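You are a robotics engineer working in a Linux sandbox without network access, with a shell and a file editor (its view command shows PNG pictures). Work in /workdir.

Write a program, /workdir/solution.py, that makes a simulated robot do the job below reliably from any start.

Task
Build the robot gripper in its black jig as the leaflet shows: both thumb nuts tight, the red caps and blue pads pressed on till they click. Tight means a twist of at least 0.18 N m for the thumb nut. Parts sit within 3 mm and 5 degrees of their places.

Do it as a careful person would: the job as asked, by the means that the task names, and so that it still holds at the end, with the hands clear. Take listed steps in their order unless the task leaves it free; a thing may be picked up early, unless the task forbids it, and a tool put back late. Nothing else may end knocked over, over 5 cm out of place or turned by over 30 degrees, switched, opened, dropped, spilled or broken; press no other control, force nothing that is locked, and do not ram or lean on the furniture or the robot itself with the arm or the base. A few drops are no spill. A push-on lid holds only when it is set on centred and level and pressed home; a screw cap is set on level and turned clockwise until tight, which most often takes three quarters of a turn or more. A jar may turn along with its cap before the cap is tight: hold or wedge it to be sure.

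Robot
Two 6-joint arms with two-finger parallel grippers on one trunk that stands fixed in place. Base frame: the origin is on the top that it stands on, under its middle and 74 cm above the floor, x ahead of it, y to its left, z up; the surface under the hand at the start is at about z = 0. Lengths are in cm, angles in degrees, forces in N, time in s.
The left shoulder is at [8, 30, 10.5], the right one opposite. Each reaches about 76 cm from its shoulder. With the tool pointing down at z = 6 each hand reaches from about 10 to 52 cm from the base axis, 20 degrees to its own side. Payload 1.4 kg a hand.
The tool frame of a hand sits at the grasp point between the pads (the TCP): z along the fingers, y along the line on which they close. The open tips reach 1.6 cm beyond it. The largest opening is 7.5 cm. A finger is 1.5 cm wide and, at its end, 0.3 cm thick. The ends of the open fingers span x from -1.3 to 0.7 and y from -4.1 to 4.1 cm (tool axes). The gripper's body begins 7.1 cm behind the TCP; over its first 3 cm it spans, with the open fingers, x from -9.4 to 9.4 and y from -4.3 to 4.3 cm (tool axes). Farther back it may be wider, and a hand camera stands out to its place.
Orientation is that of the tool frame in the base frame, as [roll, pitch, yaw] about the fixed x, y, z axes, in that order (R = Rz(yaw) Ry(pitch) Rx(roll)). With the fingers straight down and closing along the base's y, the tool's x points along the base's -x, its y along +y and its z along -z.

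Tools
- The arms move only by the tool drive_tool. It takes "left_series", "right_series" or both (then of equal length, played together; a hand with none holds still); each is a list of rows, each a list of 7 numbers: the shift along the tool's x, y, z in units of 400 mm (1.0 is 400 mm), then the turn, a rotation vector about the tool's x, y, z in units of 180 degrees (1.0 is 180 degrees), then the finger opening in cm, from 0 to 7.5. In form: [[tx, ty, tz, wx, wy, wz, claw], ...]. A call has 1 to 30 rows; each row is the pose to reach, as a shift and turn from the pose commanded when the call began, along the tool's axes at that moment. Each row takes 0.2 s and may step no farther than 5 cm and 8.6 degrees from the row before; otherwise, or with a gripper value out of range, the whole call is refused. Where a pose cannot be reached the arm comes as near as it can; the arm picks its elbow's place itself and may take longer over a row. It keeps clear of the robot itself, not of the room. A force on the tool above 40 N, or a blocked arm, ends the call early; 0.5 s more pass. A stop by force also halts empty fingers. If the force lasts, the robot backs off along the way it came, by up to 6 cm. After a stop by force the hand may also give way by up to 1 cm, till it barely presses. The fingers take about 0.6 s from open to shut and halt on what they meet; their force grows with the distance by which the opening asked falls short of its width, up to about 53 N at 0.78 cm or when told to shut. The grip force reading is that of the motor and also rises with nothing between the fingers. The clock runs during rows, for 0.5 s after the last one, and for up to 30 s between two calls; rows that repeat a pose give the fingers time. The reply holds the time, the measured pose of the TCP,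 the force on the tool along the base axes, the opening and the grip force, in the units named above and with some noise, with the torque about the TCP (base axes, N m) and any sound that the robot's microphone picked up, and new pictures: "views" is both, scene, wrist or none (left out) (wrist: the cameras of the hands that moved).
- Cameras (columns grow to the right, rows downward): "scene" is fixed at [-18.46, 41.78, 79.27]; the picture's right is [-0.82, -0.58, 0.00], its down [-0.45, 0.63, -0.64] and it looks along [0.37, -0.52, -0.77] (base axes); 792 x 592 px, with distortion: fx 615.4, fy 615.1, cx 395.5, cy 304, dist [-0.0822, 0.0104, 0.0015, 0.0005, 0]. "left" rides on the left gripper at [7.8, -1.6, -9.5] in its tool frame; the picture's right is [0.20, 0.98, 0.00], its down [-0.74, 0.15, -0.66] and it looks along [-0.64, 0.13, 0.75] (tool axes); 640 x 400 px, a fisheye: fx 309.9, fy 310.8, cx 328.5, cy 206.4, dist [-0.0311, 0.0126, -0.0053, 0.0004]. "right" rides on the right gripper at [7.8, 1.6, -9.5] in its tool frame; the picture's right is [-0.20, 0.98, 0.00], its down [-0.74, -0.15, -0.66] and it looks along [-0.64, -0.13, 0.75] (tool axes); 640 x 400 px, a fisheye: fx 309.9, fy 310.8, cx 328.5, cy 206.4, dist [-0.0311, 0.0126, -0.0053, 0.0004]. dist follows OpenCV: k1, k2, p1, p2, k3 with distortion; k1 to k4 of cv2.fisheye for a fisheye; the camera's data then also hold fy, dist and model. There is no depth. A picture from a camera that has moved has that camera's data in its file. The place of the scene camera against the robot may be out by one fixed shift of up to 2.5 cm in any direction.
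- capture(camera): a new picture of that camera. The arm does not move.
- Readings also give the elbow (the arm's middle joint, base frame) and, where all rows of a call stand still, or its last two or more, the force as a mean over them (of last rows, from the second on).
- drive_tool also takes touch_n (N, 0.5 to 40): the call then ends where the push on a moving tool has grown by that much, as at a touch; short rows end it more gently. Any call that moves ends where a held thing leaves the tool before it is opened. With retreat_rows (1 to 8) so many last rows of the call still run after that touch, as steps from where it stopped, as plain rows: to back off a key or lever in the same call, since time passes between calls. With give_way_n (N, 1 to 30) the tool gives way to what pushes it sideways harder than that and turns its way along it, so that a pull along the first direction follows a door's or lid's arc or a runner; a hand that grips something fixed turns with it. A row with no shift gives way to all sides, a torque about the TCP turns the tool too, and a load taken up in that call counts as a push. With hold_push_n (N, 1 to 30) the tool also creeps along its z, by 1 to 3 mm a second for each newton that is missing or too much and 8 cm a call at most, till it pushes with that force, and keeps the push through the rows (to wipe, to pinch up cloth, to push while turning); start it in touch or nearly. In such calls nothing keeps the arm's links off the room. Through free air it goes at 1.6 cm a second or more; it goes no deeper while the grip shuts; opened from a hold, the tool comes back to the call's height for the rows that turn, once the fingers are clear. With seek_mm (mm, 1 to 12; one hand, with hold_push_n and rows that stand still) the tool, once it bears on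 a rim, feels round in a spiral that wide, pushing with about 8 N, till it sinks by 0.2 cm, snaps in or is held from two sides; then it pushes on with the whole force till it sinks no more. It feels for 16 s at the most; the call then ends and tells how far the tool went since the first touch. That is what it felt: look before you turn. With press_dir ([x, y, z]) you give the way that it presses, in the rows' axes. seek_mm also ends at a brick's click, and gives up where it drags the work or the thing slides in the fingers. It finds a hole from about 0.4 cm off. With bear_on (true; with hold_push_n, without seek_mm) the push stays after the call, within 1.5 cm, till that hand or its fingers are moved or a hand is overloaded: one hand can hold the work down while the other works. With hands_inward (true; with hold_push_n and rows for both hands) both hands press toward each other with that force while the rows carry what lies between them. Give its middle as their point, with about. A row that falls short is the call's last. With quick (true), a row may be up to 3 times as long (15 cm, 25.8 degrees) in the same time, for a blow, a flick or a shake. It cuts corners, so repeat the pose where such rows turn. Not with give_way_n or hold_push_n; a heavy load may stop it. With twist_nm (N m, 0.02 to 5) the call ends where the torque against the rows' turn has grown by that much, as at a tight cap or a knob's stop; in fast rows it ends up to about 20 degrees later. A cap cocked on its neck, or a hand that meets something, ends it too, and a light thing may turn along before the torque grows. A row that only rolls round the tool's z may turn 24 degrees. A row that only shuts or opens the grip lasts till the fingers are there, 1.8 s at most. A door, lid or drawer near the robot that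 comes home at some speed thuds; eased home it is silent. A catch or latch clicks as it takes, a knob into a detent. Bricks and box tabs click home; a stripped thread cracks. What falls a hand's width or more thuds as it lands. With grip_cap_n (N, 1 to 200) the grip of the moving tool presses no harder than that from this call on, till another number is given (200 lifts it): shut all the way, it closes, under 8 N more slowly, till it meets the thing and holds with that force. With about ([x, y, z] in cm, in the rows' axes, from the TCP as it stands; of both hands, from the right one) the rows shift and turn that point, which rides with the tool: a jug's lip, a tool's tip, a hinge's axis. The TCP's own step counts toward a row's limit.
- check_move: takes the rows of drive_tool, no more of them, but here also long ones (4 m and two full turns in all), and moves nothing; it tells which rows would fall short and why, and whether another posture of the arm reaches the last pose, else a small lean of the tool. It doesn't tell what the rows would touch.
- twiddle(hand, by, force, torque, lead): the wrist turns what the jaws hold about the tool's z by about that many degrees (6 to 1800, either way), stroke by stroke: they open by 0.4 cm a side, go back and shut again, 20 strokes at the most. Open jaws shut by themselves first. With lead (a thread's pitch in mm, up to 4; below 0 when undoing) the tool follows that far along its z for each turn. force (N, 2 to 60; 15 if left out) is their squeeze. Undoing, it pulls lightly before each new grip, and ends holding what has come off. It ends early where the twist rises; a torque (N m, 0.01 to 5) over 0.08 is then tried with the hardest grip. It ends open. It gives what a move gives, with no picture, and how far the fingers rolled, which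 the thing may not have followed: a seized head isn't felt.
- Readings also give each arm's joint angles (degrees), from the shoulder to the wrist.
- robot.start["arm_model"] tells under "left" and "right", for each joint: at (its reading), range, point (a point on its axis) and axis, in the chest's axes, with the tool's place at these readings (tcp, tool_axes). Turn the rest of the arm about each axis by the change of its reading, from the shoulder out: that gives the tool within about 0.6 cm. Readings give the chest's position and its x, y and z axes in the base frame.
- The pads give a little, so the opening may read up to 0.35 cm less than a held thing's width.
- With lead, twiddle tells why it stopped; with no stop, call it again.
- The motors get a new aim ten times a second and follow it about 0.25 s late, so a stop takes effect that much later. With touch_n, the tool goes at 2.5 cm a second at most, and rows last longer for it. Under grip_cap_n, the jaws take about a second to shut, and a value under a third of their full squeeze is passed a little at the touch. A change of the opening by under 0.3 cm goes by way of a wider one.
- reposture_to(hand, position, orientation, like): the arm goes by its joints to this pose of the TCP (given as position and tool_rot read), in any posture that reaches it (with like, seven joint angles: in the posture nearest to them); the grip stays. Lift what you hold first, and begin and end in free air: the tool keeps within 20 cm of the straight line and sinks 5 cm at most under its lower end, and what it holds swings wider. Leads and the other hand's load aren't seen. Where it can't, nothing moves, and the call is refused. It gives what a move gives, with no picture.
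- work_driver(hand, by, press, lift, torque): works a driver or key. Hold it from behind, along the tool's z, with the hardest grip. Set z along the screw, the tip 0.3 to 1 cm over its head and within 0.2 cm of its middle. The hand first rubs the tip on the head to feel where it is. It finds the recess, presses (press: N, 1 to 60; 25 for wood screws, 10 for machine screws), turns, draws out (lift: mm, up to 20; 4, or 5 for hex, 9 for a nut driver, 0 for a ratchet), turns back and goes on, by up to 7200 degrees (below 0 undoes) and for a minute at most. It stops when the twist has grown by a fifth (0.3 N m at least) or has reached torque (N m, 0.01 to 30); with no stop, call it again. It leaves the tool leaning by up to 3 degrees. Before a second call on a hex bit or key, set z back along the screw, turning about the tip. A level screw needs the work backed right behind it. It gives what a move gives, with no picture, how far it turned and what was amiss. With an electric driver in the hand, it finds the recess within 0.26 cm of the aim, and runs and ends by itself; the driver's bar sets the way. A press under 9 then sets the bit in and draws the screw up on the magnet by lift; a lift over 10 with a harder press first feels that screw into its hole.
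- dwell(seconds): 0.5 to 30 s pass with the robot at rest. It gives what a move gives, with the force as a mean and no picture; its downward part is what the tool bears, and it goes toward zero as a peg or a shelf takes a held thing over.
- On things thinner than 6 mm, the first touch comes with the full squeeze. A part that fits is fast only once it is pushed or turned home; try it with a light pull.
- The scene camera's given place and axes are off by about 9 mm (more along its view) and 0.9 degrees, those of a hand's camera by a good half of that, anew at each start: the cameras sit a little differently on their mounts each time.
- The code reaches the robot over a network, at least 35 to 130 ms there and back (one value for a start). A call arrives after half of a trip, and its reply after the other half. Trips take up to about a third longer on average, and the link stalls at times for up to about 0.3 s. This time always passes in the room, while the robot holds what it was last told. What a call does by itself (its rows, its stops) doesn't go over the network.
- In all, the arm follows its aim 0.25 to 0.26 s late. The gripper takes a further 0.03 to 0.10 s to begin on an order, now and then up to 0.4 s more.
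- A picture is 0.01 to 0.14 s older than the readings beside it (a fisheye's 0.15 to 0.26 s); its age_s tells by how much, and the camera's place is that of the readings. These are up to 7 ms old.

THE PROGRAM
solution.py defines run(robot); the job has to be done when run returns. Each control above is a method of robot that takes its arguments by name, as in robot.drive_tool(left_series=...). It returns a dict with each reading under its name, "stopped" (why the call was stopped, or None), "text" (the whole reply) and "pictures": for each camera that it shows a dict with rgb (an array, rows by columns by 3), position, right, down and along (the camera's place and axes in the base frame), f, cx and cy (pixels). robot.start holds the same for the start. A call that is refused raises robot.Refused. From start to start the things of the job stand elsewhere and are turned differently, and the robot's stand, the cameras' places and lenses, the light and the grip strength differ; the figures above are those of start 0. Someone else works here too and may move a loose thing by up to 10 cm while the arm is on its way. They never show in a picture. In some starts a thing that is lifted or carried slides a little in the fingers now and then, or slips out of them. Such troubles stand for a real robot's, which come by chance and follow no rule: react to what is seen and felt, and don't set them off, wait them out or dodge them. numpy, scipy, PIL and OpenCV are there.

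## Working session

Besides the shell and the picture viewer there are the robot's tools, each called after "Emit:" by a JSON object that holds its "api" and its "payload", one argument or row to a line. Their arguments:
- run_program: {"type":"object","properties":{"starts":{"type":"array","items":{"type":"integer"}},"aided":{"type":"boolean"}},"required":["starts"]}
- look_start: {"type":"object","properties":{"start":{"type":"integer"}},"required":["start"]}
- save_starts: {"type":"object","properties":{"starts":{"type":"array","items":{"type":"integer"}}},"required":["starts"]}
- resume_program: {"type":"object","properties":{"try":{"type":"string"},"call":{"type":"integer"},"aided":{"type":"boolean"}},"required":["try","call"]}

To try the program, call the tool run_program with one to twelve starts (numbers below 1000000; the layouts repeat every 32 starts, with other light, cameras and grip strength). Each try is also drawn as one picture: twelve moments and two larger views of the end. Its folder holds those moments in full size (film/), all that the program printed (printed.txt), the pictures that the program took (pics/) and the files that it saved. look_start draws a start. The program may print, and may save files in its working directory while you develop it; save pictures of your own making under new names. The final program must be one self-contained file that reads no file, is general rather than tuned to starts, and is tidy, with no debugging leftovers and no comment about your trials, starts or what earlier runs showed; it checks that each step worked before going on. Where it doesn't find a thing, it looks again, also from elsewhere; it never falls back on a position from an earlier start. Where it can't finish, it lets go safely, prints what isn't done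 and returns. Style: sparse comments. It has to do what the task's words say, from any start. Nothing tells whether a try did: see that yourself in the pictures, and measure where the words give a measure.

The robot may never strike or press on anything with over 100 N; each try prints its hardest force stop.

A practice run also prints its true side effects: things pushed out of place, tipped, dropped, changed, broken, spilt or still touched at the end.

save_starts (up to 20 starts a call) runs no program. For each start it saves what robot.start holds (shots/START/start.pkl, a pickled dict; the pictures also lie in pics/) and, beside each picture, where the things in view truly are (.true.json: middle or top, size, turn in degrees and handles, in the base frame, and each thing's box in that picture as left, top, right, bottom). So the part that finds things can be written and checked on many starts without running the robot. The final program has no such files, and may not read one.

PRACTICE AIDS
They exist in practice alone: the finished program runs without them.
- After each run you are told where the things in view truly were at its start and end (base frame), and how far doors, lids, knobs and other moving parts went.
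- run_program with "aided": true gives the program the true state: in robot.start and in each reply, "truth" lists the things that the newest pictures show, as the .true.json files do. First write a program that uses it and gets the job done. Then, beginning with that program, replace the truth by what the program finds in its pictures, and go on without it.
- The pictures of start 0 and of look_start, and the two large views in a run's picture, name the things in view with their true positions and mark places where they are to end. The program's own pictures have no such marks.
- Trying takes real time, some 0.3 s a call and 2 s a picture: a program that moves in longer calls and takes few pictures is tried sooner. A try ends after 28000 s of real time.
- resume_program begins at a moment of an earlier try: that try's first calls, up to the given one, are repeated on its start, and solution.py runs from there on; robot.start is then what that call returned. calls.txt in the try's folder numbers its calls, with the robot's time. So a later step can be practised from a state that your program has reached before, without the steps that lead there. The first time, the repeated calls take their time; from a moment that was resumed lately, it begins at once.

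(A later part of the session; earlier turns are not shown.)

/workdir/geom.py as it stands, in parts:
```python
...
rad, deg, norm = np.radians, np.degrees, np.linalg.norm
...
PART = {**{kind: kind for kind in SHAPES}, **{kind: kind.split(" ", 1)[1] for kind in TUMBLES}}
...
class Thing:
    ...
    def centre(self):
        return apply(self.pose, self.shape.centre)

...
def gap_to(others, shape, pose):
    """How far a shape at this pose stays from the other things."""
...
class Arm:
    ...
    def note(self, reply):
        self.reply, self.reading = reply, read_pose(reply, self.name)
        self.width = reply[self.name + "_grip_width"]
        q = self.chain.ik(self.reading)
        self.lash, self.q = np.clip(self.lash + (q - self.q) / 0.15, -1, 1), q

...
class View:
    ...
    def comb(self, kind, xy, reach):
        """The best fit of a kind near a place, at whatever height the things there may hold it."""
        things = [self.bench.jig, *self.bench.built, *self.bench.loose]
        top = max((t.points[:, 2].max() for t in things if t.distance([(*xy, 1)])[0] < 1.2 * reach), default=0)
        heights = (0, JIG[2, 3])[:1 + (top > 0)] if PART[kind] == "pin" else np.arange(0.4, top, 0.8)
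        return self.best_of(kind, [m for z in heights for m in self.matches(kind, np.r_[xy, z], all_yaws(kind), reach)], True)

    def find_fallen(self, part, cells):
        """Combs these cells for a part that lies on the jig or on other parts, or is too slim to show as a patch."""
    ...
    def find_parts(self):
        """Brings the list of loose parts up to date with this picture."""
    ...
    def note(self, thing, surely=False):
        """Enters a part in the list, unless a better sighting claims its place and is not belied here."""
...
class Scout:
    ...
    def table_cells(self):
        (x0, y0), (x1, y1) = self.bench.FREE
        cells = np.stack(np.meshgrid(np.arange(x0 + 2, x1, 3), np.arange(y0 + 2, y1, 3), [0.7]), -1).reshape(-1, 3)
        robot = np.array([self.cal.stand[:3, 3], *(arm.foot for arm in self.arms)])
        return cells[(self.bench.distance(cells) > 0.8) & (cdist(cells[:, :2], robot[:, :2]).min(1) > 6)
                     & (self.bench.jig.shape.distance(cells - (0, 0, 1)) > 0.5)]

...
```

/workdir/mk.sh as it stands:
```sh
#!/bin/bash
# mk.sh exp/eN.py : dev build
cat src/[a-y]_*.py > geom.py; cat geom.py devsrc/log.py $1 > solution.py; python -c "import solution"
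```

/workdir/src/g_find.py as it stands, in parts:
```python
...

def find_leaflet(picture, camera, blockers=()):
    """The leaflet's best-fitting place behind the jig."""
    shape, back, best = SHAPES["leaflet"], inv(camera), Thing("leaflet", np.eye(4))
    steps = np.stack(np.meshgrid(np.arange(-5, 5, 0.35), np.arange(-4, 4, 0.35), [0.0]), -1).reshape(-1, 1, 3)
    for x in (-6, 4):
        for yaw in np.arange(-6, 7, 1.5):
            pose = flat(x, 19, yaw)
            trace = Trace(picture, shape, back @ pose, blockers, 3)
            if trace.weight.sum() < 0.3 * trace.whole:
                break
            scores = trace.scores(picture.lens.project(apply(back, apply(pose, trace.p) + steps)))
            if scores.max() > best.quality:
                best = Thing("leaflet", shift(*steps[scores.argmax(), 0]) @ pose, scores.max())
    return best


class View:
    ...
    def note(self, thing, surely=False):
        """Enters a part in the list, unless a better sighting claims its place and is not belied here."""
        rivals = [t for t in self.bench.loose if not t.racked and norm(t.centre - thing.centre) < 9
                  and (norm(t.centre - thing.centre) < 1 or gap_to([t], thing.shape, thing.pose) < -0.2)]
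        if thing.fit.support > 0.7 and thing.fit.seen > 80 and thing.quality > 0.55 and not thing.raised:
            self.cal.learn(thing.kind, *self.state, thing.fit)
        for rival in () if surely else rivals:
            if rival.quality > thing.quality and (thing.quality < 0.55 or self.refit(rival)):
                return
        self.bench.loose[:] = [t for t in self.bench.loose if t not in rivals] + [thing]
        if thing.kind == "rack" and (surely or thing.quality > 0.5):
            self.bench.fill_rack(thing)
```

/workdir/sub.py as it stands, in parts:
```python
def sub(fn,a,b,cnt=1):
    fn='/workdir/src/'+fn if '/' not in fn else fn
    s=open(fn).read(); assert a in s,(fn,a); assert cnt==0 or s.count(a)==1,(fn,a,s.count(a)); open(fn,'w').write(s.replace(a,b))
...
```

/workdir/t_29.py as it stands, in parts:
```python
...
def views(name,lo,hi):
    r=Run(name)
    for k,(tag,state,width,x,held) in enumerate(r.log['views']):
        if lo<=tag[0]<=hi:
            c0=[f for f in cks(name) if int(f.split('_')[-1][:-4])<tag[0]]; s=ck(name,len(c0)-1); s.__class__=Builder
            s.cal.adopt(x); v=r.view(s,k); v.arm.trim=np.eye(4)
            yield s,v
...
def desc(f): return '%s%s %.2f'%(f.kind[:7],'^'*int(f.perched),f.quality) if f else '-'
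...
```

```bash
cd /workdir && cat src/e_calib.py; cat rp.py; cat exp/e10.py; cat devsrc/log.py; ls runs | tail -20; df -h . | tail -1
```

```text
# ---------------------------------------------------------------- calibration

JIG = shift(z=0.8)
MASSES = ((1, (0, 0, 13), 1.0), (2, (12, 0, 6), 0.9), (3, (2, 0, -5), 0.4), (5, (0, 0, -5), 1.05))
AXES = 2, 1, 1, 1, 0, 2


def twists(frames, axes, T):
    """How a turn of one degree about each of these axes moves T, in T's own frame."""
    a = np.array([f[:3, k] for f, k in zip(frames, axes)])
    arm = T[:3, 3] - np.array([f[:3, 3] for f in frames])
    return np.c_[rad(np.cross(a, arm)) @ T[:3, :3], a @ T[:3, :3]].T


def carried(A, B):
    """Turns a small move of frame A into the move of B, which rides on it (each in its own frame)."""
    return np.c_[np.r_[B[:3, :3].T @ A[:3, :3], np.zeros((3, 3))], twists([A] * 3, range(3), B)]


class Calibration:
    """Finds where the robot stands in the jig's frame, and for each arm what its readings leave out.

    An arm has 6 joint offsets, 3 sags, 6 plays, 6 numbers for its camera's mount and 5 for its foot.
    """

    MEAN = np.r_[np.zeros(6), 0.0, 0.0, 0.5, -0.1, [-0.04] * 5, np.zeros(11)]
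    SIGMA = np.r_[2.5, 2, 2, 4, 3, 3, 0.3, 0.3, 0.5, [0.05] * 6, 0.6, 0.6, 0.6, 1, 1, 1, 0.5, 0.5, 0.5, 0.7, 0.7]
    LOOSE = np.array([0.07, 0.05, 0.05, 0.1, 0.1, 0.1])

    def __init__(self):
        self.chains = Chain(1), Chain(-1)
        self.mean = np.r_[self.MEAN, self.MEAN, 0, 0, 0]
        self.prior = sure(*self.SIGMA, *self.SIGMA, 3, 3, 5)
        self.cov, self.sights = np.linalg.inv(self.prior), []
        self.adopt(self.mean.copy())

    def own(self, i):
        return self.x[26 * i:26 * i + 26]

    def adopt(self, x):
        self.x, self.stand = x, flat(*x[-3:])
        self.mounts = [camera_mount(1 - 2 * i) @ from_vec(self.own(i)[15:21]) for i in (0, 1)]
        bases = [shift(*chain.base[:2]) for chain in self.chains]
        self.feet = [self.stand @ b @ from_vec(np.r_[self.own(i)[21:], 0]) @ inv(b) for i, b in enumerate(bases)]

    def expect_jig(self, pose):
        """Start from this place of the jig in the robot's base frame."""
        stand = inv(flat(*pose[:2, 3], yaw_of(pose)))
        self.mean[-3:] = *stand[:2, 3], yaw_of(stand)
        self.adopt(np.r_[self.x[:-3], self.mean[-3:]])

    def terms(self, i, q, lash):
        frames = self.chains[i].frames(q)
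        sag = np.zeros((6, 3))
        for link, centre, mass in MASSES:
            for j in range(1, min(link, 3) + 1):
                lever = (apply(frames[link], centre) - frames[j][:3, 3]) @ frames[0][:3, 0]
                sag[j, j - 1] += 0.0981 * mass * lever
        return np.c_[np.eye(6), sag, np.diag(lash)]

    def error(self, i, q, lash):
        return self.terms(i, q, lash) @ self.own(i)[:15]

    def tool(self, i, q, lash):
        return self.feet[i] @ self.chains[i].fk(q + self.error(i, q, lash))

    def joints_for(self, i, tool, lash=np.zeros(6)):
        """The joint readings at which the tool truly has this pose."""
        true = self.chains[i].ik(inv(self.feet[i]) @ tool)
        return None if true is None else true - self.error(i, true - self.own(i)[:6], lash)

    def jacobians(self, i, q, terms, seen):
        """Where a thing seen from the camera lies, and how joints and parameters move it."""
        frames = self.feet[i] @ self.chains[i].frames(q + terms @ self.own(i)[:15])
        camera = frames[-1] @ self.mounts[i]
        place = camera @ seen
        by_joint = twists(frames[:6], AXES, place)
        by_foot = carried(self.feet[i] @ shift(*self.chains[i].base[:2]), place)[:, :5]
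        J = np.zeros((6, len(self.x)))
        J[:, 26 * i:26 * i + 26] = np.c_[by_joint @ terms, carried(camera, place), by_foot]
        J[:, -3:] = carried(shift(*self.stand[:3, 3]), place)[:, [0, 1, 5]]
        return place, (by_joint * self.LOOSE ** 2) @ by_joint.T, J

    def doubt(self, i, q, lash, seen):
        """Covariance of a thing's place in the camera's frame, as the arm's model gives it."""
        _, loose, J = self.jacobians(i, q, self.terms(i, q, lash), seen)
        return J @ self.cov @ J.T + loose + 1e-4 * np.eye(6)

    def learn(self, what, i, q, lash, fit):
        """`what` was seen: the jig, the hand's own jaws, or a thing lying on the table."""
        cov = np.linalg.inv(fit.info + 1e-3 * np.eye(6)) + np.diag([4e-4] * 3 + [4e-3] * 3)
        self.sights.append((what, i, q, self.terms(i, q, lash), fit.pose, cov))
        for _ in range(2 if len(self.sights) < 8 else 1):
            H = self.improve()
        if len(self.sights) >= 36:
            self.prior, self.mean, self.sights = H, self.x.copy(), []

    def improve(self):
        H, g = self.prior.copy(), self.prior @ (self.mean - self.x)
        for what, i, q, terms, seen, cov in self.sights:
            place, loose, J = self.jacobians(i, q, terms, seen)
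            rows = slice(0, 6)
            if what == "jaws":
                J *= np.isin(np.arange(len(self.x)) - 26 * i, range(15, 21))
                gap = to_vec(inv(self.mounts[i] @ seen))
            elif what == "jig":
                cov, gap = cov + loose, to_vec(inv(place) @ JIG)
            else:
                rows = slice(2, 5)
                cov, gap = 2 * cov + loose, to_vec(inv(place) @ flat(*place[:2, 3], yaw_of(place)))
            J, gap, cov = J[rows], gap[rows], cov[rows, rows]
            W = np.linalg.inv(cov) / (1 + gap @ np.linalg.solve(cov + J @ self.cov @ J.T, gap) / 25)
            H += J.T @ W @ J
            g += J.T @ W @ gap
        self.cov = np.linalg.inv(H)
        self.adopt(self.x + self.cov @ g)
        return H
from geom import *
import pickle,json,glob,os,time,sys
from collections import Counter
np.set_printoptions(precision=2,suppress=True,linewidth=200)
def loadpic(fn):
    d=json.load(open(fn[:-4]+'.json')); d['rgb']=cv2.imread(fn)[:,:,::-1].copy(); return d
class Run:
    def __init__(s,name):
        s.dir=name if os.path.isdir(name) else sorted(glob.glob(f'/workdir/runs/{name}'))[-1]
        s.log=pickle.load(open(s.dir+'/log.pkl','rb'))
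        files=sorted((f for f in glob.glob(s.dir+'/pics/*.png') if not os.path.basename(f).startswith('000')),key=lambda f:int(os.path.basename(f).split('_')[0]))
        s.files={}
        tags=[]
        for n,name,kw,r,t in s.log['calls']:
            if name=='capture': tags.append((n,kw['camera']))
            elif kw.get('views')=='wrist': tags+= [(n,h) for h in ('left','right') if h+'_series' in kw]
        files=files[len(files)-len(tags):]
        s.files=dict(zip(tags,files)); s.calls={c[0]:c for c in s.log['calls']}
    def pic(s,tag): return loadpic(s.files[tag])
    def scout(s):
        class R: pass
        r=R(); r.start=dict(s.log['calls'][0][3]); r.start['pictures']={c:loadpic(f'{s.dir}/pics/000_{c}.png') for c in ('scene','left','right') if os.path.exists(f'{s.dir}/pics/000_{c}.png')}
        sc=Scout(r); sc.cal.adopt(s.log['x']); sc.cal.cov=s.log['cov']; sc.cal.prior=np.linalg.inv(sc.cal.cov); sc.cal.mean=sc.cal.x.copy(); return sc
    def view(s,sc,k):
        tag,state,width,x,held=s.log['views'][k]
        arm=sc.arms[state[0]]; rep=dict(s.calls[tag[0]][3]); rep['pictures']={tag[1]:s.pic(tag)}
        arm.note(rep); arm.other.note(rep); arm.lash=state[2]; arm.held=held and Thing(*held)
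        v=View(arm); v.tag=tag; return v
def sheet(ims,cols,fn='v/a.png'):
    H=max(i.shape[0] for i in ims);W=max(i.shape[1] for i in ims)
    ims=[cv2.copyMakeBorder(np.ascontiguousarray(i),0,H-i.shape[0],0,W-i.shape[1],0) for i in ims]
    while len(ims)%cols: ims.append(np.zeros_like(ims[0]))
    cv2.imwrite(fn,np.vstack([np.hstack(ims[i:i+cols]) for i in range(0,len(ims),cols)])[:,:,::-1])
import geom
Thing.__setstate__=lambda t,d:(t.__dict__.update(d),setattr(t,'shape',SHAPES[t.kind])) and None
class _U(pickle.Unpickler):
    def persistent_load(s,n): return getattr(geom,n,None) or geom.Scout
def cks(name):
    d=sorted(glob.glob(f'/workdir/runs/{name}'))[-1]
    return sorted(glob.glob(d+'/ck_*.pkl'),key=lambda f:int(f.split('_')[-1][:-4]))
def ck(name,k=0): return _U(open(cks(name)[k],'rb')).load()
WANTED=["palm","left finger","right finger","rack","cover"]+["link"]*4+["nut","pad"]*2+["cap"]*4
_ck0=ck
def ck(name,k=0):
    s=_ck0(name,k); b=s.bench
    if not hasattr(b,'upset'):
        b.upset,b.dropped=set(),False
        for t in b.loose: t.racked=t.kind=='pin'
    return s
Arm.bare=np.zeros(2)
_ck1=ck
def ck(name,k=0):
    s=_ck1(name,k); s.bench.leaflet.shape=SHAPES['leaflet']; return s
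WANTED=["palm","left finger","right finger","rack","cover"]+["link"]*4+["nut","pad"]*2+["cap"]*4
def body(robot):
    s=restore(robot,Builder)
    if s is None:
        s=Builder(robot);s.steps=leaflet_steps();s.get_ready(WANTED);checkpoint(s)
    try: s.build(s.steps)
    except Trouble as t: return "GAVE UP %s %s"%(s.steps[0],t)
    finally: s.stand_back()
    return "DONE"
def run(robot): harness(robot,body)


# ================================================================ dev harness
import pickle, time, traceback, os
LOG = dict(calls=[], fits=[], views=[], notes=[])
class Tap:
    def __init__(s, robot):
        s.robot, s.start, s.Refused, s.n = robot, robot.start, robot.Refused, 0
    def __getattr__(s, name):
        def call(**kw):
            t = time.time(); r = getattr(s.robot, name)(**kw); s.n += 1
            for cam, p in (r.get("pictures") or {}).items(): p["tag"] = (s.n, cam)
            LOG["calls"].append((s.n, name, kw, {k: v for k, v in r.items() if k != "pictures"}, time.time() - t))
            return r
        return call
_pi, _ti, _ts, _vi = Picture.__init__, Trace.__init__, Trace.support, View.__init__
def pinit(s, p): _pi(s, p); s.tag = p.get("tag", (0, None))
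def tinit(s, picture, shape, *a, **k): _ti(s, picture, shape, *a, **k); s.shape = shape
def tsup(t, pose):
    v = _ts(t, pose); kind = next((n for n, x in SHAPES.items() if x is t.shape), "jaws")
    LOG["fits"].append((t.picture.tag, kind, pose, v, t.weight.sum(), t.pixels(pose).astype(np.float16), t.match(t.moved(pose), 0.8)[1].astype(np.float16)))
    return v
def vinit(s, arm):
    _vi(s, arm); LOG["views"].append((s.picture.tag, s.state, arm.width, s.cal.x.copy(), arm.held and (arm.held.kind, arm.held.pose)))
Picture.__init__, Trace.__init__, Trace.support, View.__init__ = pinit, tinit, tsup, vinit
np.set_printoptions(precision=2, suppress=True, linewidth=200)
def harness(robot, body):
    tap = Tap(robot); t0 = time.time()
    import contextlib
    cv2.setNumThreads(1)
    with open("dbg.txt", "w") as f, contextlib.redirect_stdout(f):
        try: res = body(tap)
        except Exception: traceback.print_exc(file=sys.stdout); res = "CRASH " + traceback.format_exc()[-100:]
        print("\nRESULT", res)
    print(res, end="")
    import resource; print(" mem", resource.getrusage(0).ru_maxrss // 1024, "calls", tap.n, "cpu %.0f real %.0f" % (time.process_time(), time.time() - t0), "sim", LOG["calls"] and LOG["calls"][-1][3].get("time"))
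    pickle.dump(LOG, open("log.pkl", "wb"))

Thing.__getstate__ = lambda t: {k: v for k, v in t.__dict__.items() if k not in ("fit", "shape")}
def _tset(t, d): t.__dict__.update(d); t.shape = SHAPES[t.kind]
Thing.__setstate__ = _tset
Arm.__getstate__ = lambda a: {k: v for k, v in a.__dict__.items() if k not in ("robot", "reply")}
Scout.__getstate__ = lambda a: {k: v for k, v in a.__dict__.items() if k not in ("robot",)}
import sys, io, types
class _P(pickle.Pickler):
    def persistent_id(s, o): return o.__name__ if isinstance(o, type) and globals().get(o.__name__) is o and o.__module__ == __name__ else None
class _U(pickle.Unpickler):
    def persistent_load(s, n): return globals()[n]
def checkpoint(s, name=""):
    n = s.robot.n + getattr(s, "n0", 0); s.n_at = n; print(" @%d" % n, end="")
    _P(open("ck_%d.pkl" % n, "wb")).dump(s); sys.stdout.flush()
    LOG["notes"].append((n, "ck", name)); LOG["x"], LOG["cov"], LOG["leaflet"] = s.cal.x, s.cal.cov, s.bench.leaflet.pose
def restore(robot, cls):
    if robot.start["time"] == 0: return None
    s = _U(open(open("/workdir/resume.txt").read().strip(), "rb")).load(); s.__class__ = cls
    s.robot, s.n0 = robot, s.n_at
    for a in s.arms: a.robot = robot; a.note(robot.start)
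    return s
def _one_thread():
    import ctypes
        lib = ctypes.CDLL(line)
        for f in ("scipy_openblas_set_num_threads64_", "scipy_openblas_set_num_threads", "openblas_set_num_threads"):
            if hasattr(lib, f): getattr(lib, f)(1)
_one_thread()
027_start6
027_start8
028_start0
028_start1
028_start4
028_start6
029_start10
029_start12
029_start14
029_start2
029_start21
029_start3
029_start5
029_start9
030_start1
030_start11
030_start13
030_start28
030_start3
030_start8
/dev/vda        252G  8.1G   74G  10% /
```

```bash
cd /workdir && cat src/[a-y]_*.py > geom.py && grep -n "finger" runs/030_start13/dbg.txt | cut -c1-330 | head -30
```

```text
7:left finger right p0 r0 s0 w1.6 [-27. -11.] seen 0.57 0.69 touch -0.02 width 1.54
8:  DROP left finger table [-23.    -9.     7.35  81.35 -18.03 135.  ] 121 @121
9:left finger right p8 r0 s0 w1.6 [-30. -13.] seen 0.60 0.70 touch 0.00 width 1.54
10:  DROP left finger jig [-1.39  2.77  6.56  0.    0.    0.48] 138 @138 TROUBLE no left finger is to be found
11:lying left finger right p-15 r0 s0 w0.8 [0. 7.] seen 0.63 0.73 perched [-0.07  3.91  0.87 -0.78 -1.36 -5.92] width 0.68
12:  put down left finger [-13. -12.] held 0.74 0.75 [-0.02  0.07  1.95] left [ 0.38  0.52 -0.58  0.69 -1.61 -0.7 ]
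13:left finger right p0 r0 s0 w1.6 [-15. -15.] seen 0.51 0.65 touch 0.02 width 1.54 held 0.68 0.68 [ 0.06 -0.08 -0.28] jig 0.84 creep [-0.01  0.    0.24] 4/0.0 [-0.03  0.06 -0.05]  jig 0.83 check 0.74 0.75 245 [0.   0.03 0.43]  @231
14:right finger left p0 r0 s0 w1.6 [-19.   3.] seen 0.55 0.71 touch 0.06 width 1.54
15:  put down right finger [-17. -14.] held 0.69 0.70 [0.02 0.05 0.34] left [ 0.02  0.11  0.1   0.14 -0.15 -0.04]
16:right finger right p0 r0 s0 w1.6 [-20. -15.] seen 0.58 0.66 touch 0.05 width 1.54
17:  DROP right finger jig [ 8.44  5.24  6.81  0.    0.   34.02] 267 @267
18:right finger right p0 r0 s0 w1.6 [ 7. 10.] seen 0.63 0.71 perched [ 7.84  6.43  0.85  0.89 -1.17 41.82] width 1.54
19:  DROP right finger table [-23.   -15.     7.69  27.3   62.74 -41.48] 283 @283
20:right finger right p8 r0 s0 w1.6 [-30. -12.] seen 0.61 0.71 touch -0.02 width 1.54
21:  DROP right finger jig [  5.5    2.64   8.78   0.     0.   -37.69] 300 @300
22:right finger right p0 r0 s0 w1.6 [12.  4.] seen 0.61 0.69 perched [  9.13   3.92   0.97   7.02  -8.09 -59.24] width 1.54 held 0.71 0.71 [0.02 0.05 0.12] jig 0.84 creep [ 0.04 -0.12  0.04] creep [ 0.06 -0.03  0.02] 4/0.0 [-0.01  0.08  0.02]  jig 0.84 check 0.72 0.75 245 [-0.02  0.03 -0.05]  @327
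```

```bash
cd /workdir && cat > t_31.py <<'EOF'
from t_29 import *
first=True
for s0,v in views('030_start13',125,175):
    if first:
        s=s0; first=False
        s.bench.upset={'left finger'}
        s.bench.loose[:]=[t for t in s.bench.loose if PART[t.kind]!='left finger']
        cells=np.vstack([s.table_cells(), [(x, y, 5.5) for x, y in product(range(-9, 10, 3), repeat=2)]])
        near=cells[norm((cells-(0,4,0))[:,:2],axis=1)<13]
    v.bench=s.bench; v.arm.bench=s.bench
    t0=time.time()
    v.find_parts()
    a=[(desc(t),t.centre.round(1).tolist()) for t in s.bench.loose if 'finger' in t.kind]
    v.find_fallen('left finger',near)
    print(v.tag,a,'|',[(desc(t),t.centre.round(1).tolist()) for t in v.all_fits if t],'|',[(desc(t),t.centre.round(1).tolist()) for t in s.bench.loose if 'finger' in t.kind],'%.0fs'%(time.time()-t0),flush=True)
EOF
timeout 550 python t_31.py
```

```text
(125, 'right') [('right f 0.64', [-19.1, 3.2, 1.6])] | [] | [('right f 0.64', [-19.1, 3.2, 1.6])] 4s
(139, 'right') [('right f 0.64', [-19.1, 3.2, 1.6])] | [('lying l^ 0.52', [0.3, 6.7, 3.5])] | [('right f 0.64', [-19.1, 3.2, 1.6])] 32s
(140, 'right') [('right f 0.64', [-19.1, 3.2, 1.6])] | [] | [('right f 0.64', [-19.1, 3.2, 1.6])] 22s
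(141, 'right') [('right f 0.64', [-19.1, 3.2, 1.6])] | [('lying l^ 0.41', [-0.1, 5.5, 5.1]), ('lying l^ 0.40', [0.1, 6.3, 3.6]), ('left fi^ 0.27', [13.3, 18.7, 3.1])] | [('right f 0.64', [-19.1, 3.2, 1.6])] 36s
(142, 'right') [('right f 0.64', [-19.1, 3.2, 1.6])] | [('lying l^ 0.34', [-14.5, 3.3, 3.7])] | [('right f 0.64', [-19.1, 3.2, 1.6])] 32s
(143, 'right') [('right f 0.64', [-19.1, 3.2, 1.6])] | [('lying l^ 0.53', [0.2, 6.7, 3.2]), ('lying l^ 0.53', [0.2, 6.7, 3.2]), ('lying l^ 0.46', [5.2, 14.9, 3.0])] | [('right f 0.64', [-19.1, 3.2, 1.6])] 27s
(145, 'right') [('right f 0.64', [-19.1, 3.2, 1.6])] | [('lying l^ 0.44', [0.1, 6.6, 3.3]), ('lying l^ 0.44', [0.1, 6.6, 3.3])] | [('right f 0.64', [-19.1, 3.2, 1.6])] 32s
(146, 'right') [('right f 0.64', [-19.1, 3.2, 1.6])] | [('lying l^ 0.38', [1.8, -5.4, 4.9]), ('lying l^ 0.53', [0.2, 6.6, 3.3]), ('lying l^ 0.53', [0.2, 6.7, 3.2])] | [('right f 0.64', [-19.1, 3.2, 1.6])] 32s
(147, 'right') [('right f 0.64', [-19.1, 3.2, 1.6])] | [] | [('right f 0.64', [-19.1, 3.2, 1.6])] 8s
(148, 'right') [('right f 0.64', [-19.1, 3.2, 1.6])] | [] | [('right f 0.64', [-19.1, 3.2, 1.6])] 8s
(149, 'right') [('right f 0.64', [-19.1, 3.2, 1.6])] | [('lying l^ 0.53', [0.2, 6.7, 3.2]), ('lying l^ 0.48', [11.3, 6.6, 2.6])] | [('right f 0.64', [-19.1, 3.2, 1.6])] 31s
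(150, 'right') [('right f 0.64', [-19.1, 3.2, 1.6])] | [('lying l^ 0.35', [0.4, 6.7, 3.3]), ('lying l^ 0.36', [0.5, 6.6, 3.4])] | [('right f 0.64', [-19.1, 3.2, 1.6])] 13s
(151, 'right') [('right f 0.64', [-19.1, 3.2, 1.6])] | [] | [('right f 0.64', [-19.1, 3.2, 1.6])] 6s
(152, 'right') [('right f 0.64', [-19.1, 3.2, 1.6])] | [] | [('right f 0.64', [-19.1, 3.2, 1.6])] 13s
(153, 'right') [('right f 0.64', [-19.1, 3.2, 1.6])] | [('lying l^ 0.46', [0.9, 4.6, 5.1]), ('lying l^ 0.45', [0.2, 6.7, 3.3])] | [('right f 0.64', [-19.1, 3.2, 1.6])] 29s
(155, 'right') [('right f 0.64', [-19.1, 3.2, 1.6])] | [('left fi^ 0.33', [-17.9, 1.4, 3.2])] | [('right f 0.64', [-19.1, 3.2, 1.6])] 24s
(156, 'right') [('right f 0.64', [-19.1, 3.2, 1.6])] | [] | [('right f 0.64', [-19.1, 3.2, 1.6])] 4s
(157, 'right') [('right f 0.64', [-19.1, 3.2, 1.6])] | [('lying l^ 0.46', [0.3, 6.7, 3.2])] | [('right f 0.64', [-19.1, 3.2, 1.6])] 17s
(158, 'right') [('right f 0.64', [-19.1, 3.2, 1.6])] | [] | [('right f 0.64', [-19.1, 3.2, 1.6])] 0s
(159, 'right') [('right f 0.64', [-19.1, 3.2, 1.6])] | [] | [('right f 0.64', [-19.1, 3.2, 1.6])] 1s
(160, 'right') [('right f 0.64', [-19.1, 3.2, 1.6])] | [('lying l^ 0.54', [0.2, 6.7, 3.2]), ('lying l^ 0.54', [0.2, 6.7, 3.1])] | [('right f 0.64', [-19.1, 3.2, 1.6])] 35s
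(161, 'right') [('right f 0.64', [-19.1, 3.2, 1.6])] | [] | [('right f 0.64', [-19.1, 3.2, 1.6])] 2s
(162, 'right') [('right f 0.64', [-19.1, 3.2, 1.6])] | [] | [('right f 0.64', [-19.1, 3.2, 1.6])] 0s
(163, 'right') [('right f 0.64', [-19.1, 3.2, 1.6])] | [] | [('right f 0.64', [-19.1, 3.2, 1.6])] 1s
(165, 'left') [('right f 0.64', [-19.1, 3.2, 1.6])] | [] | [('right f 0.64', [-19.1, 3.2, 1.6])] 0s
(166, 'left') [('right f 0.64', [-19.1, 3.2, 1.6])] | [] | [('right f 0.64', [-19.1, 3.2, 1.6])] 1s
(167, 'left') [('right f 0.64', [-19.1, 3.2, 1.6])] | [] | [('right f 0.64', [-19.1, 3.2, 1.6])] 1s
(168, 'left') [('right f 0.64', [-19.1, 3.2, 1.6])] | [] | [('right f 0.64', [-19.1, 3.2, 1.6])] 30s
(169, 'left') [('right f 0.64', [-19.1, 3.2, 1.6])] | [('lying l^ 0.38', [-0.4, 5.8, 5.7]), ('lying l^ 0.51', [-0.1, 6.7, 3.3])] | [('right f 0.64', [-19.1, 3.2, 1.6])] 8s
(171, 'right') [('right f 0.64', [-19.1, 3.2, 1.6])] | [('lying l^ 0.49', [0.1, 6.7, 3.3]), ('lying l^ 0.49', [0.1, 6.7, 3.3]), ('left fi^ 0.27', [7.1, 2.8, 4.3])] | [('right f 0.64', [-19.1, 3.2, 1.6])] 28s
(172, 'right') [('right f 0.64', [-19.1, 3.2, 1.6])] | [('lying l^ 0.44', [0.7, 6.0, 3.9]), ('lying l^ 0.50', [-0.1, 6.8, 2.8])] | [('right f 0.64', [-19.1, 3.2, 1.6])] 18s
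(173, 'right') [('right f 0.64', [-19.1, 3.2, 1.6])] | [('lying l^ 0.51', [0.1, 6.5, 3.3])] | [('right f 0.64', [-19.1, 3.2, 1.6])] 27s
```

```bash
cd /workdir && cat > t_31.py <<'EOF'
from t_29 import *
first=True
for s0,v in views('030_start13',139,143):
    if first:
        s=s0; first=False
        s.bench.upset={'left finger'}
        s.bench.loose[:]=[t for t in s.bench.loose if PART[t.kind]!='left finger']
    v.bench=s.bench; v.arm.bench=s.bench
    v.find_parts()
    print(v.tag,[(t.kind,round(t.quality,2),t.centre.round(1).tolist()) for t in s.bench.loose if norm(t.centre-(0,6,2))<14])
    g=v.comb('lying left finger',(0,6),3.3)
    if g:
        print(desc(g), g.perched); v.note(g)
        print('  ',[(t.kind,round(t.quality,2),t.centre.round(1).tolist()) for t in s.bench.loose if norm(t.centre-(0,6,2))<14])
EOF
timeout 550 python t_31.py
```

```text
(139, 'right') [('link', np.float64(0.68), [2.0, 16.1, 0.5]), ('pad', np.float64(0.72), [11.0, 10.8, 1.0]), ('cap', np.float64(0.61), [-0.6, 11.6, 0.7]), ('cap', np.float64(0.68), [0.9, 13.7, 0.7])]
lying l^ 0.52 True
   [('link', np.float64(0.68), [2.0, 16.1, 0.5]), ('pad', np.float64(0.72), [11.0, 10.8, 1.0]), ('cap', np.float64(0.61), [-0.6, 11.6, 0.7]), ('cap', np.float64(0.68), [0.9, 13.7, 0.7])]
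(140, 'right') [('link', np.float64(0.68), [2.0, 16.1, 0.5]), ('pad', np.float64(0.72), [11.0, 10.8, 1.0]), ('cap', np.float64(0.61), [-0.6, 11.6, 0.7]), ('cap', np.float64(0.68), [0.9, 13.7, 0.7])]
(141, 'right') [('link', np.float64(0.68), [2.0, 16.1, 0.5]), ('pad', np.float64(0.72), [11.0, 10.8, 1.0]), ('cap', np.float64(0.61), [-0.6, 11.6, 0.7]), ('cap', np.float64(0.68), [0.9, 13.7, 0.7])]
lying l^ 0.40 True
   [('link', np.float64(0.68), [2.0, 16.1, 0.5]), ('pad', np.float64(0.72), [11.0, 10.8, 1.0]), ('cap', np.float64(0.61), [-0.6, 11.6, 0.7]), ('cap', np.float64(0.68), [0.9, 13.7, 0.7]), ('lying left finger', np.float64(0.4), [0.1, 6.3, 3.6])]
(142, 'right') [('link', np.float64(0.68), [2.0, 16.1, 0.5]), ('pad', np.float64(0.72), [11.0, 10.8, 1.0]), ('cap', np.float64(0.61), [-0.6, 11.6, 0.7]), ('cap', np.float64(0.68), [0.9, 13.7, 0.7]), ('lying left finger', np.float64(0.4), [0.1, 6.3, 3.6])]
lying l^ 0.26 True
   [('link', np.float64(0.68), [2.0, 16.1, 0.5]), ('pad', np.float64(0.72), [11.0, 10.8, 1.0]), ('cap', np.float64(0.61), [-0.6, 11.6, 0.7]), ('cap', np.float64(0.68), [0.9, 13.7, 0.7]), ('lying left finger', np.float64(0.4), [0.1, 6.3, 3.6]), ('lying left finger', np.float64(0.26), [2.8, 5.2, 8.6])]
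(143, 'right') [('link', np.float64(0.68), [2.0, 16.1, 0.5]), ('pad', np.float64(0.72), [11.0, 10.8, 1.0]), ('cap', np.float64(0.61), [-0.6, 11.6, 0.7]), ('cap', np.float64(0.68), [0.9, 13.7, 0.7]), ('lying left finger', np.float64(0.4), [0.1, 6.3, 3.6]), ('lying left finger', np.float64(0.26), [2.8, 5.2, 8.6])]
lying l^ 0.53 True
   [('link', np.float64(0.68), [2.0, 16.1, 0.5]), ('pad', np.float64(0.72), [11.0, 10.8, 1.0]), ('cap', np.float64(0.61), [-0.6, 11.6, 0.7]), ('cap', np.float64(0.68), [0.9, 13.7, 0.7]), ('lying left finger', np.float64(0.4), [0.1, 6.3, 3.6]), ('lying left finger', np.float64(0.26), [2.8, 5.2, 8.6])]
```

```bash
cd /workdir && cp -r src src_bak8 && cat sub.py && python - <<'EOF'
from sub import *
sub('src/g_find.py','''        rivals = [t for t in self.bench.loose if not t.racked and norm(t.centre - thing.centre) < 9
                  and (norm(t.centre - thing.centre) < 1 or gap_to([t], thing.shape, thing.pose) < -0.2)]
''','''        rivals = [t for t in self.bench.loose if not t.racked and clash(t, thing)]
''')
sub('src/g_find.py','''def find_leaflet(''','''def clash(a, b):
    """Whether two sightings claim the same place; a large part may lie over a small one."""
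    apart, stacked = norm(a.centre - b.centre), (a.perched or b.perched) and a.shape.small != b.shape.small
    return apart < 1 or apart < 9 and not stacked and gap_to([a], b.shape, b.pose) < -0.2


def find_leaflet(''')
EOF
./mk.sh exp/e10.py && python t_31.py | cut -c1-400 | head -3
```

```text
def sub(fn,a,b,cnt=1):
    fn='/workdir/src/'+fn if '/' not in fn else fn
    s=open(fn).read(); assert a in s,(fn,a); assert cnt==0 or s.count(a)==1,(fn,a,s.count(a)); open(fn,'w').write(s.replace(a,b))
def between(fn,a,b,new):
    fn='/workdir/src/'+fn if '/' not in fn else fn
    s=open(fn).read(); i=s.index(a); j=s.index(b,i) if b else len(s); open(fn,'w').write(s[:i]+new+s[j:])
(139, 'right') [('link', np.float64(0.68), [2.0, 16.1, 0.5]), ('pad', np.float64(0.72), [11.0, 10.8, 1.0]), ('cap', np.float64(0.61), [-0.6, 11.6, 0.7]), ('cap', np.float64(0.68), [0.9, 13.7, 0.7])]
lying l^ 0.52 True
   [('link', np.float64(0.68), [2.0, 16.1, 0.5]), ('pad', np.float64(0.72), [11.0, 10.8, 1.0]), ('cap', np.float64(0.61), [-0.6, 11.6, 0.7]), ('cap', np.float64(0.68), [0.9, 13.7, 0.7]), ('lying left finger', np.float64(0.52), [0.3, 6.7, 3.5])]
```

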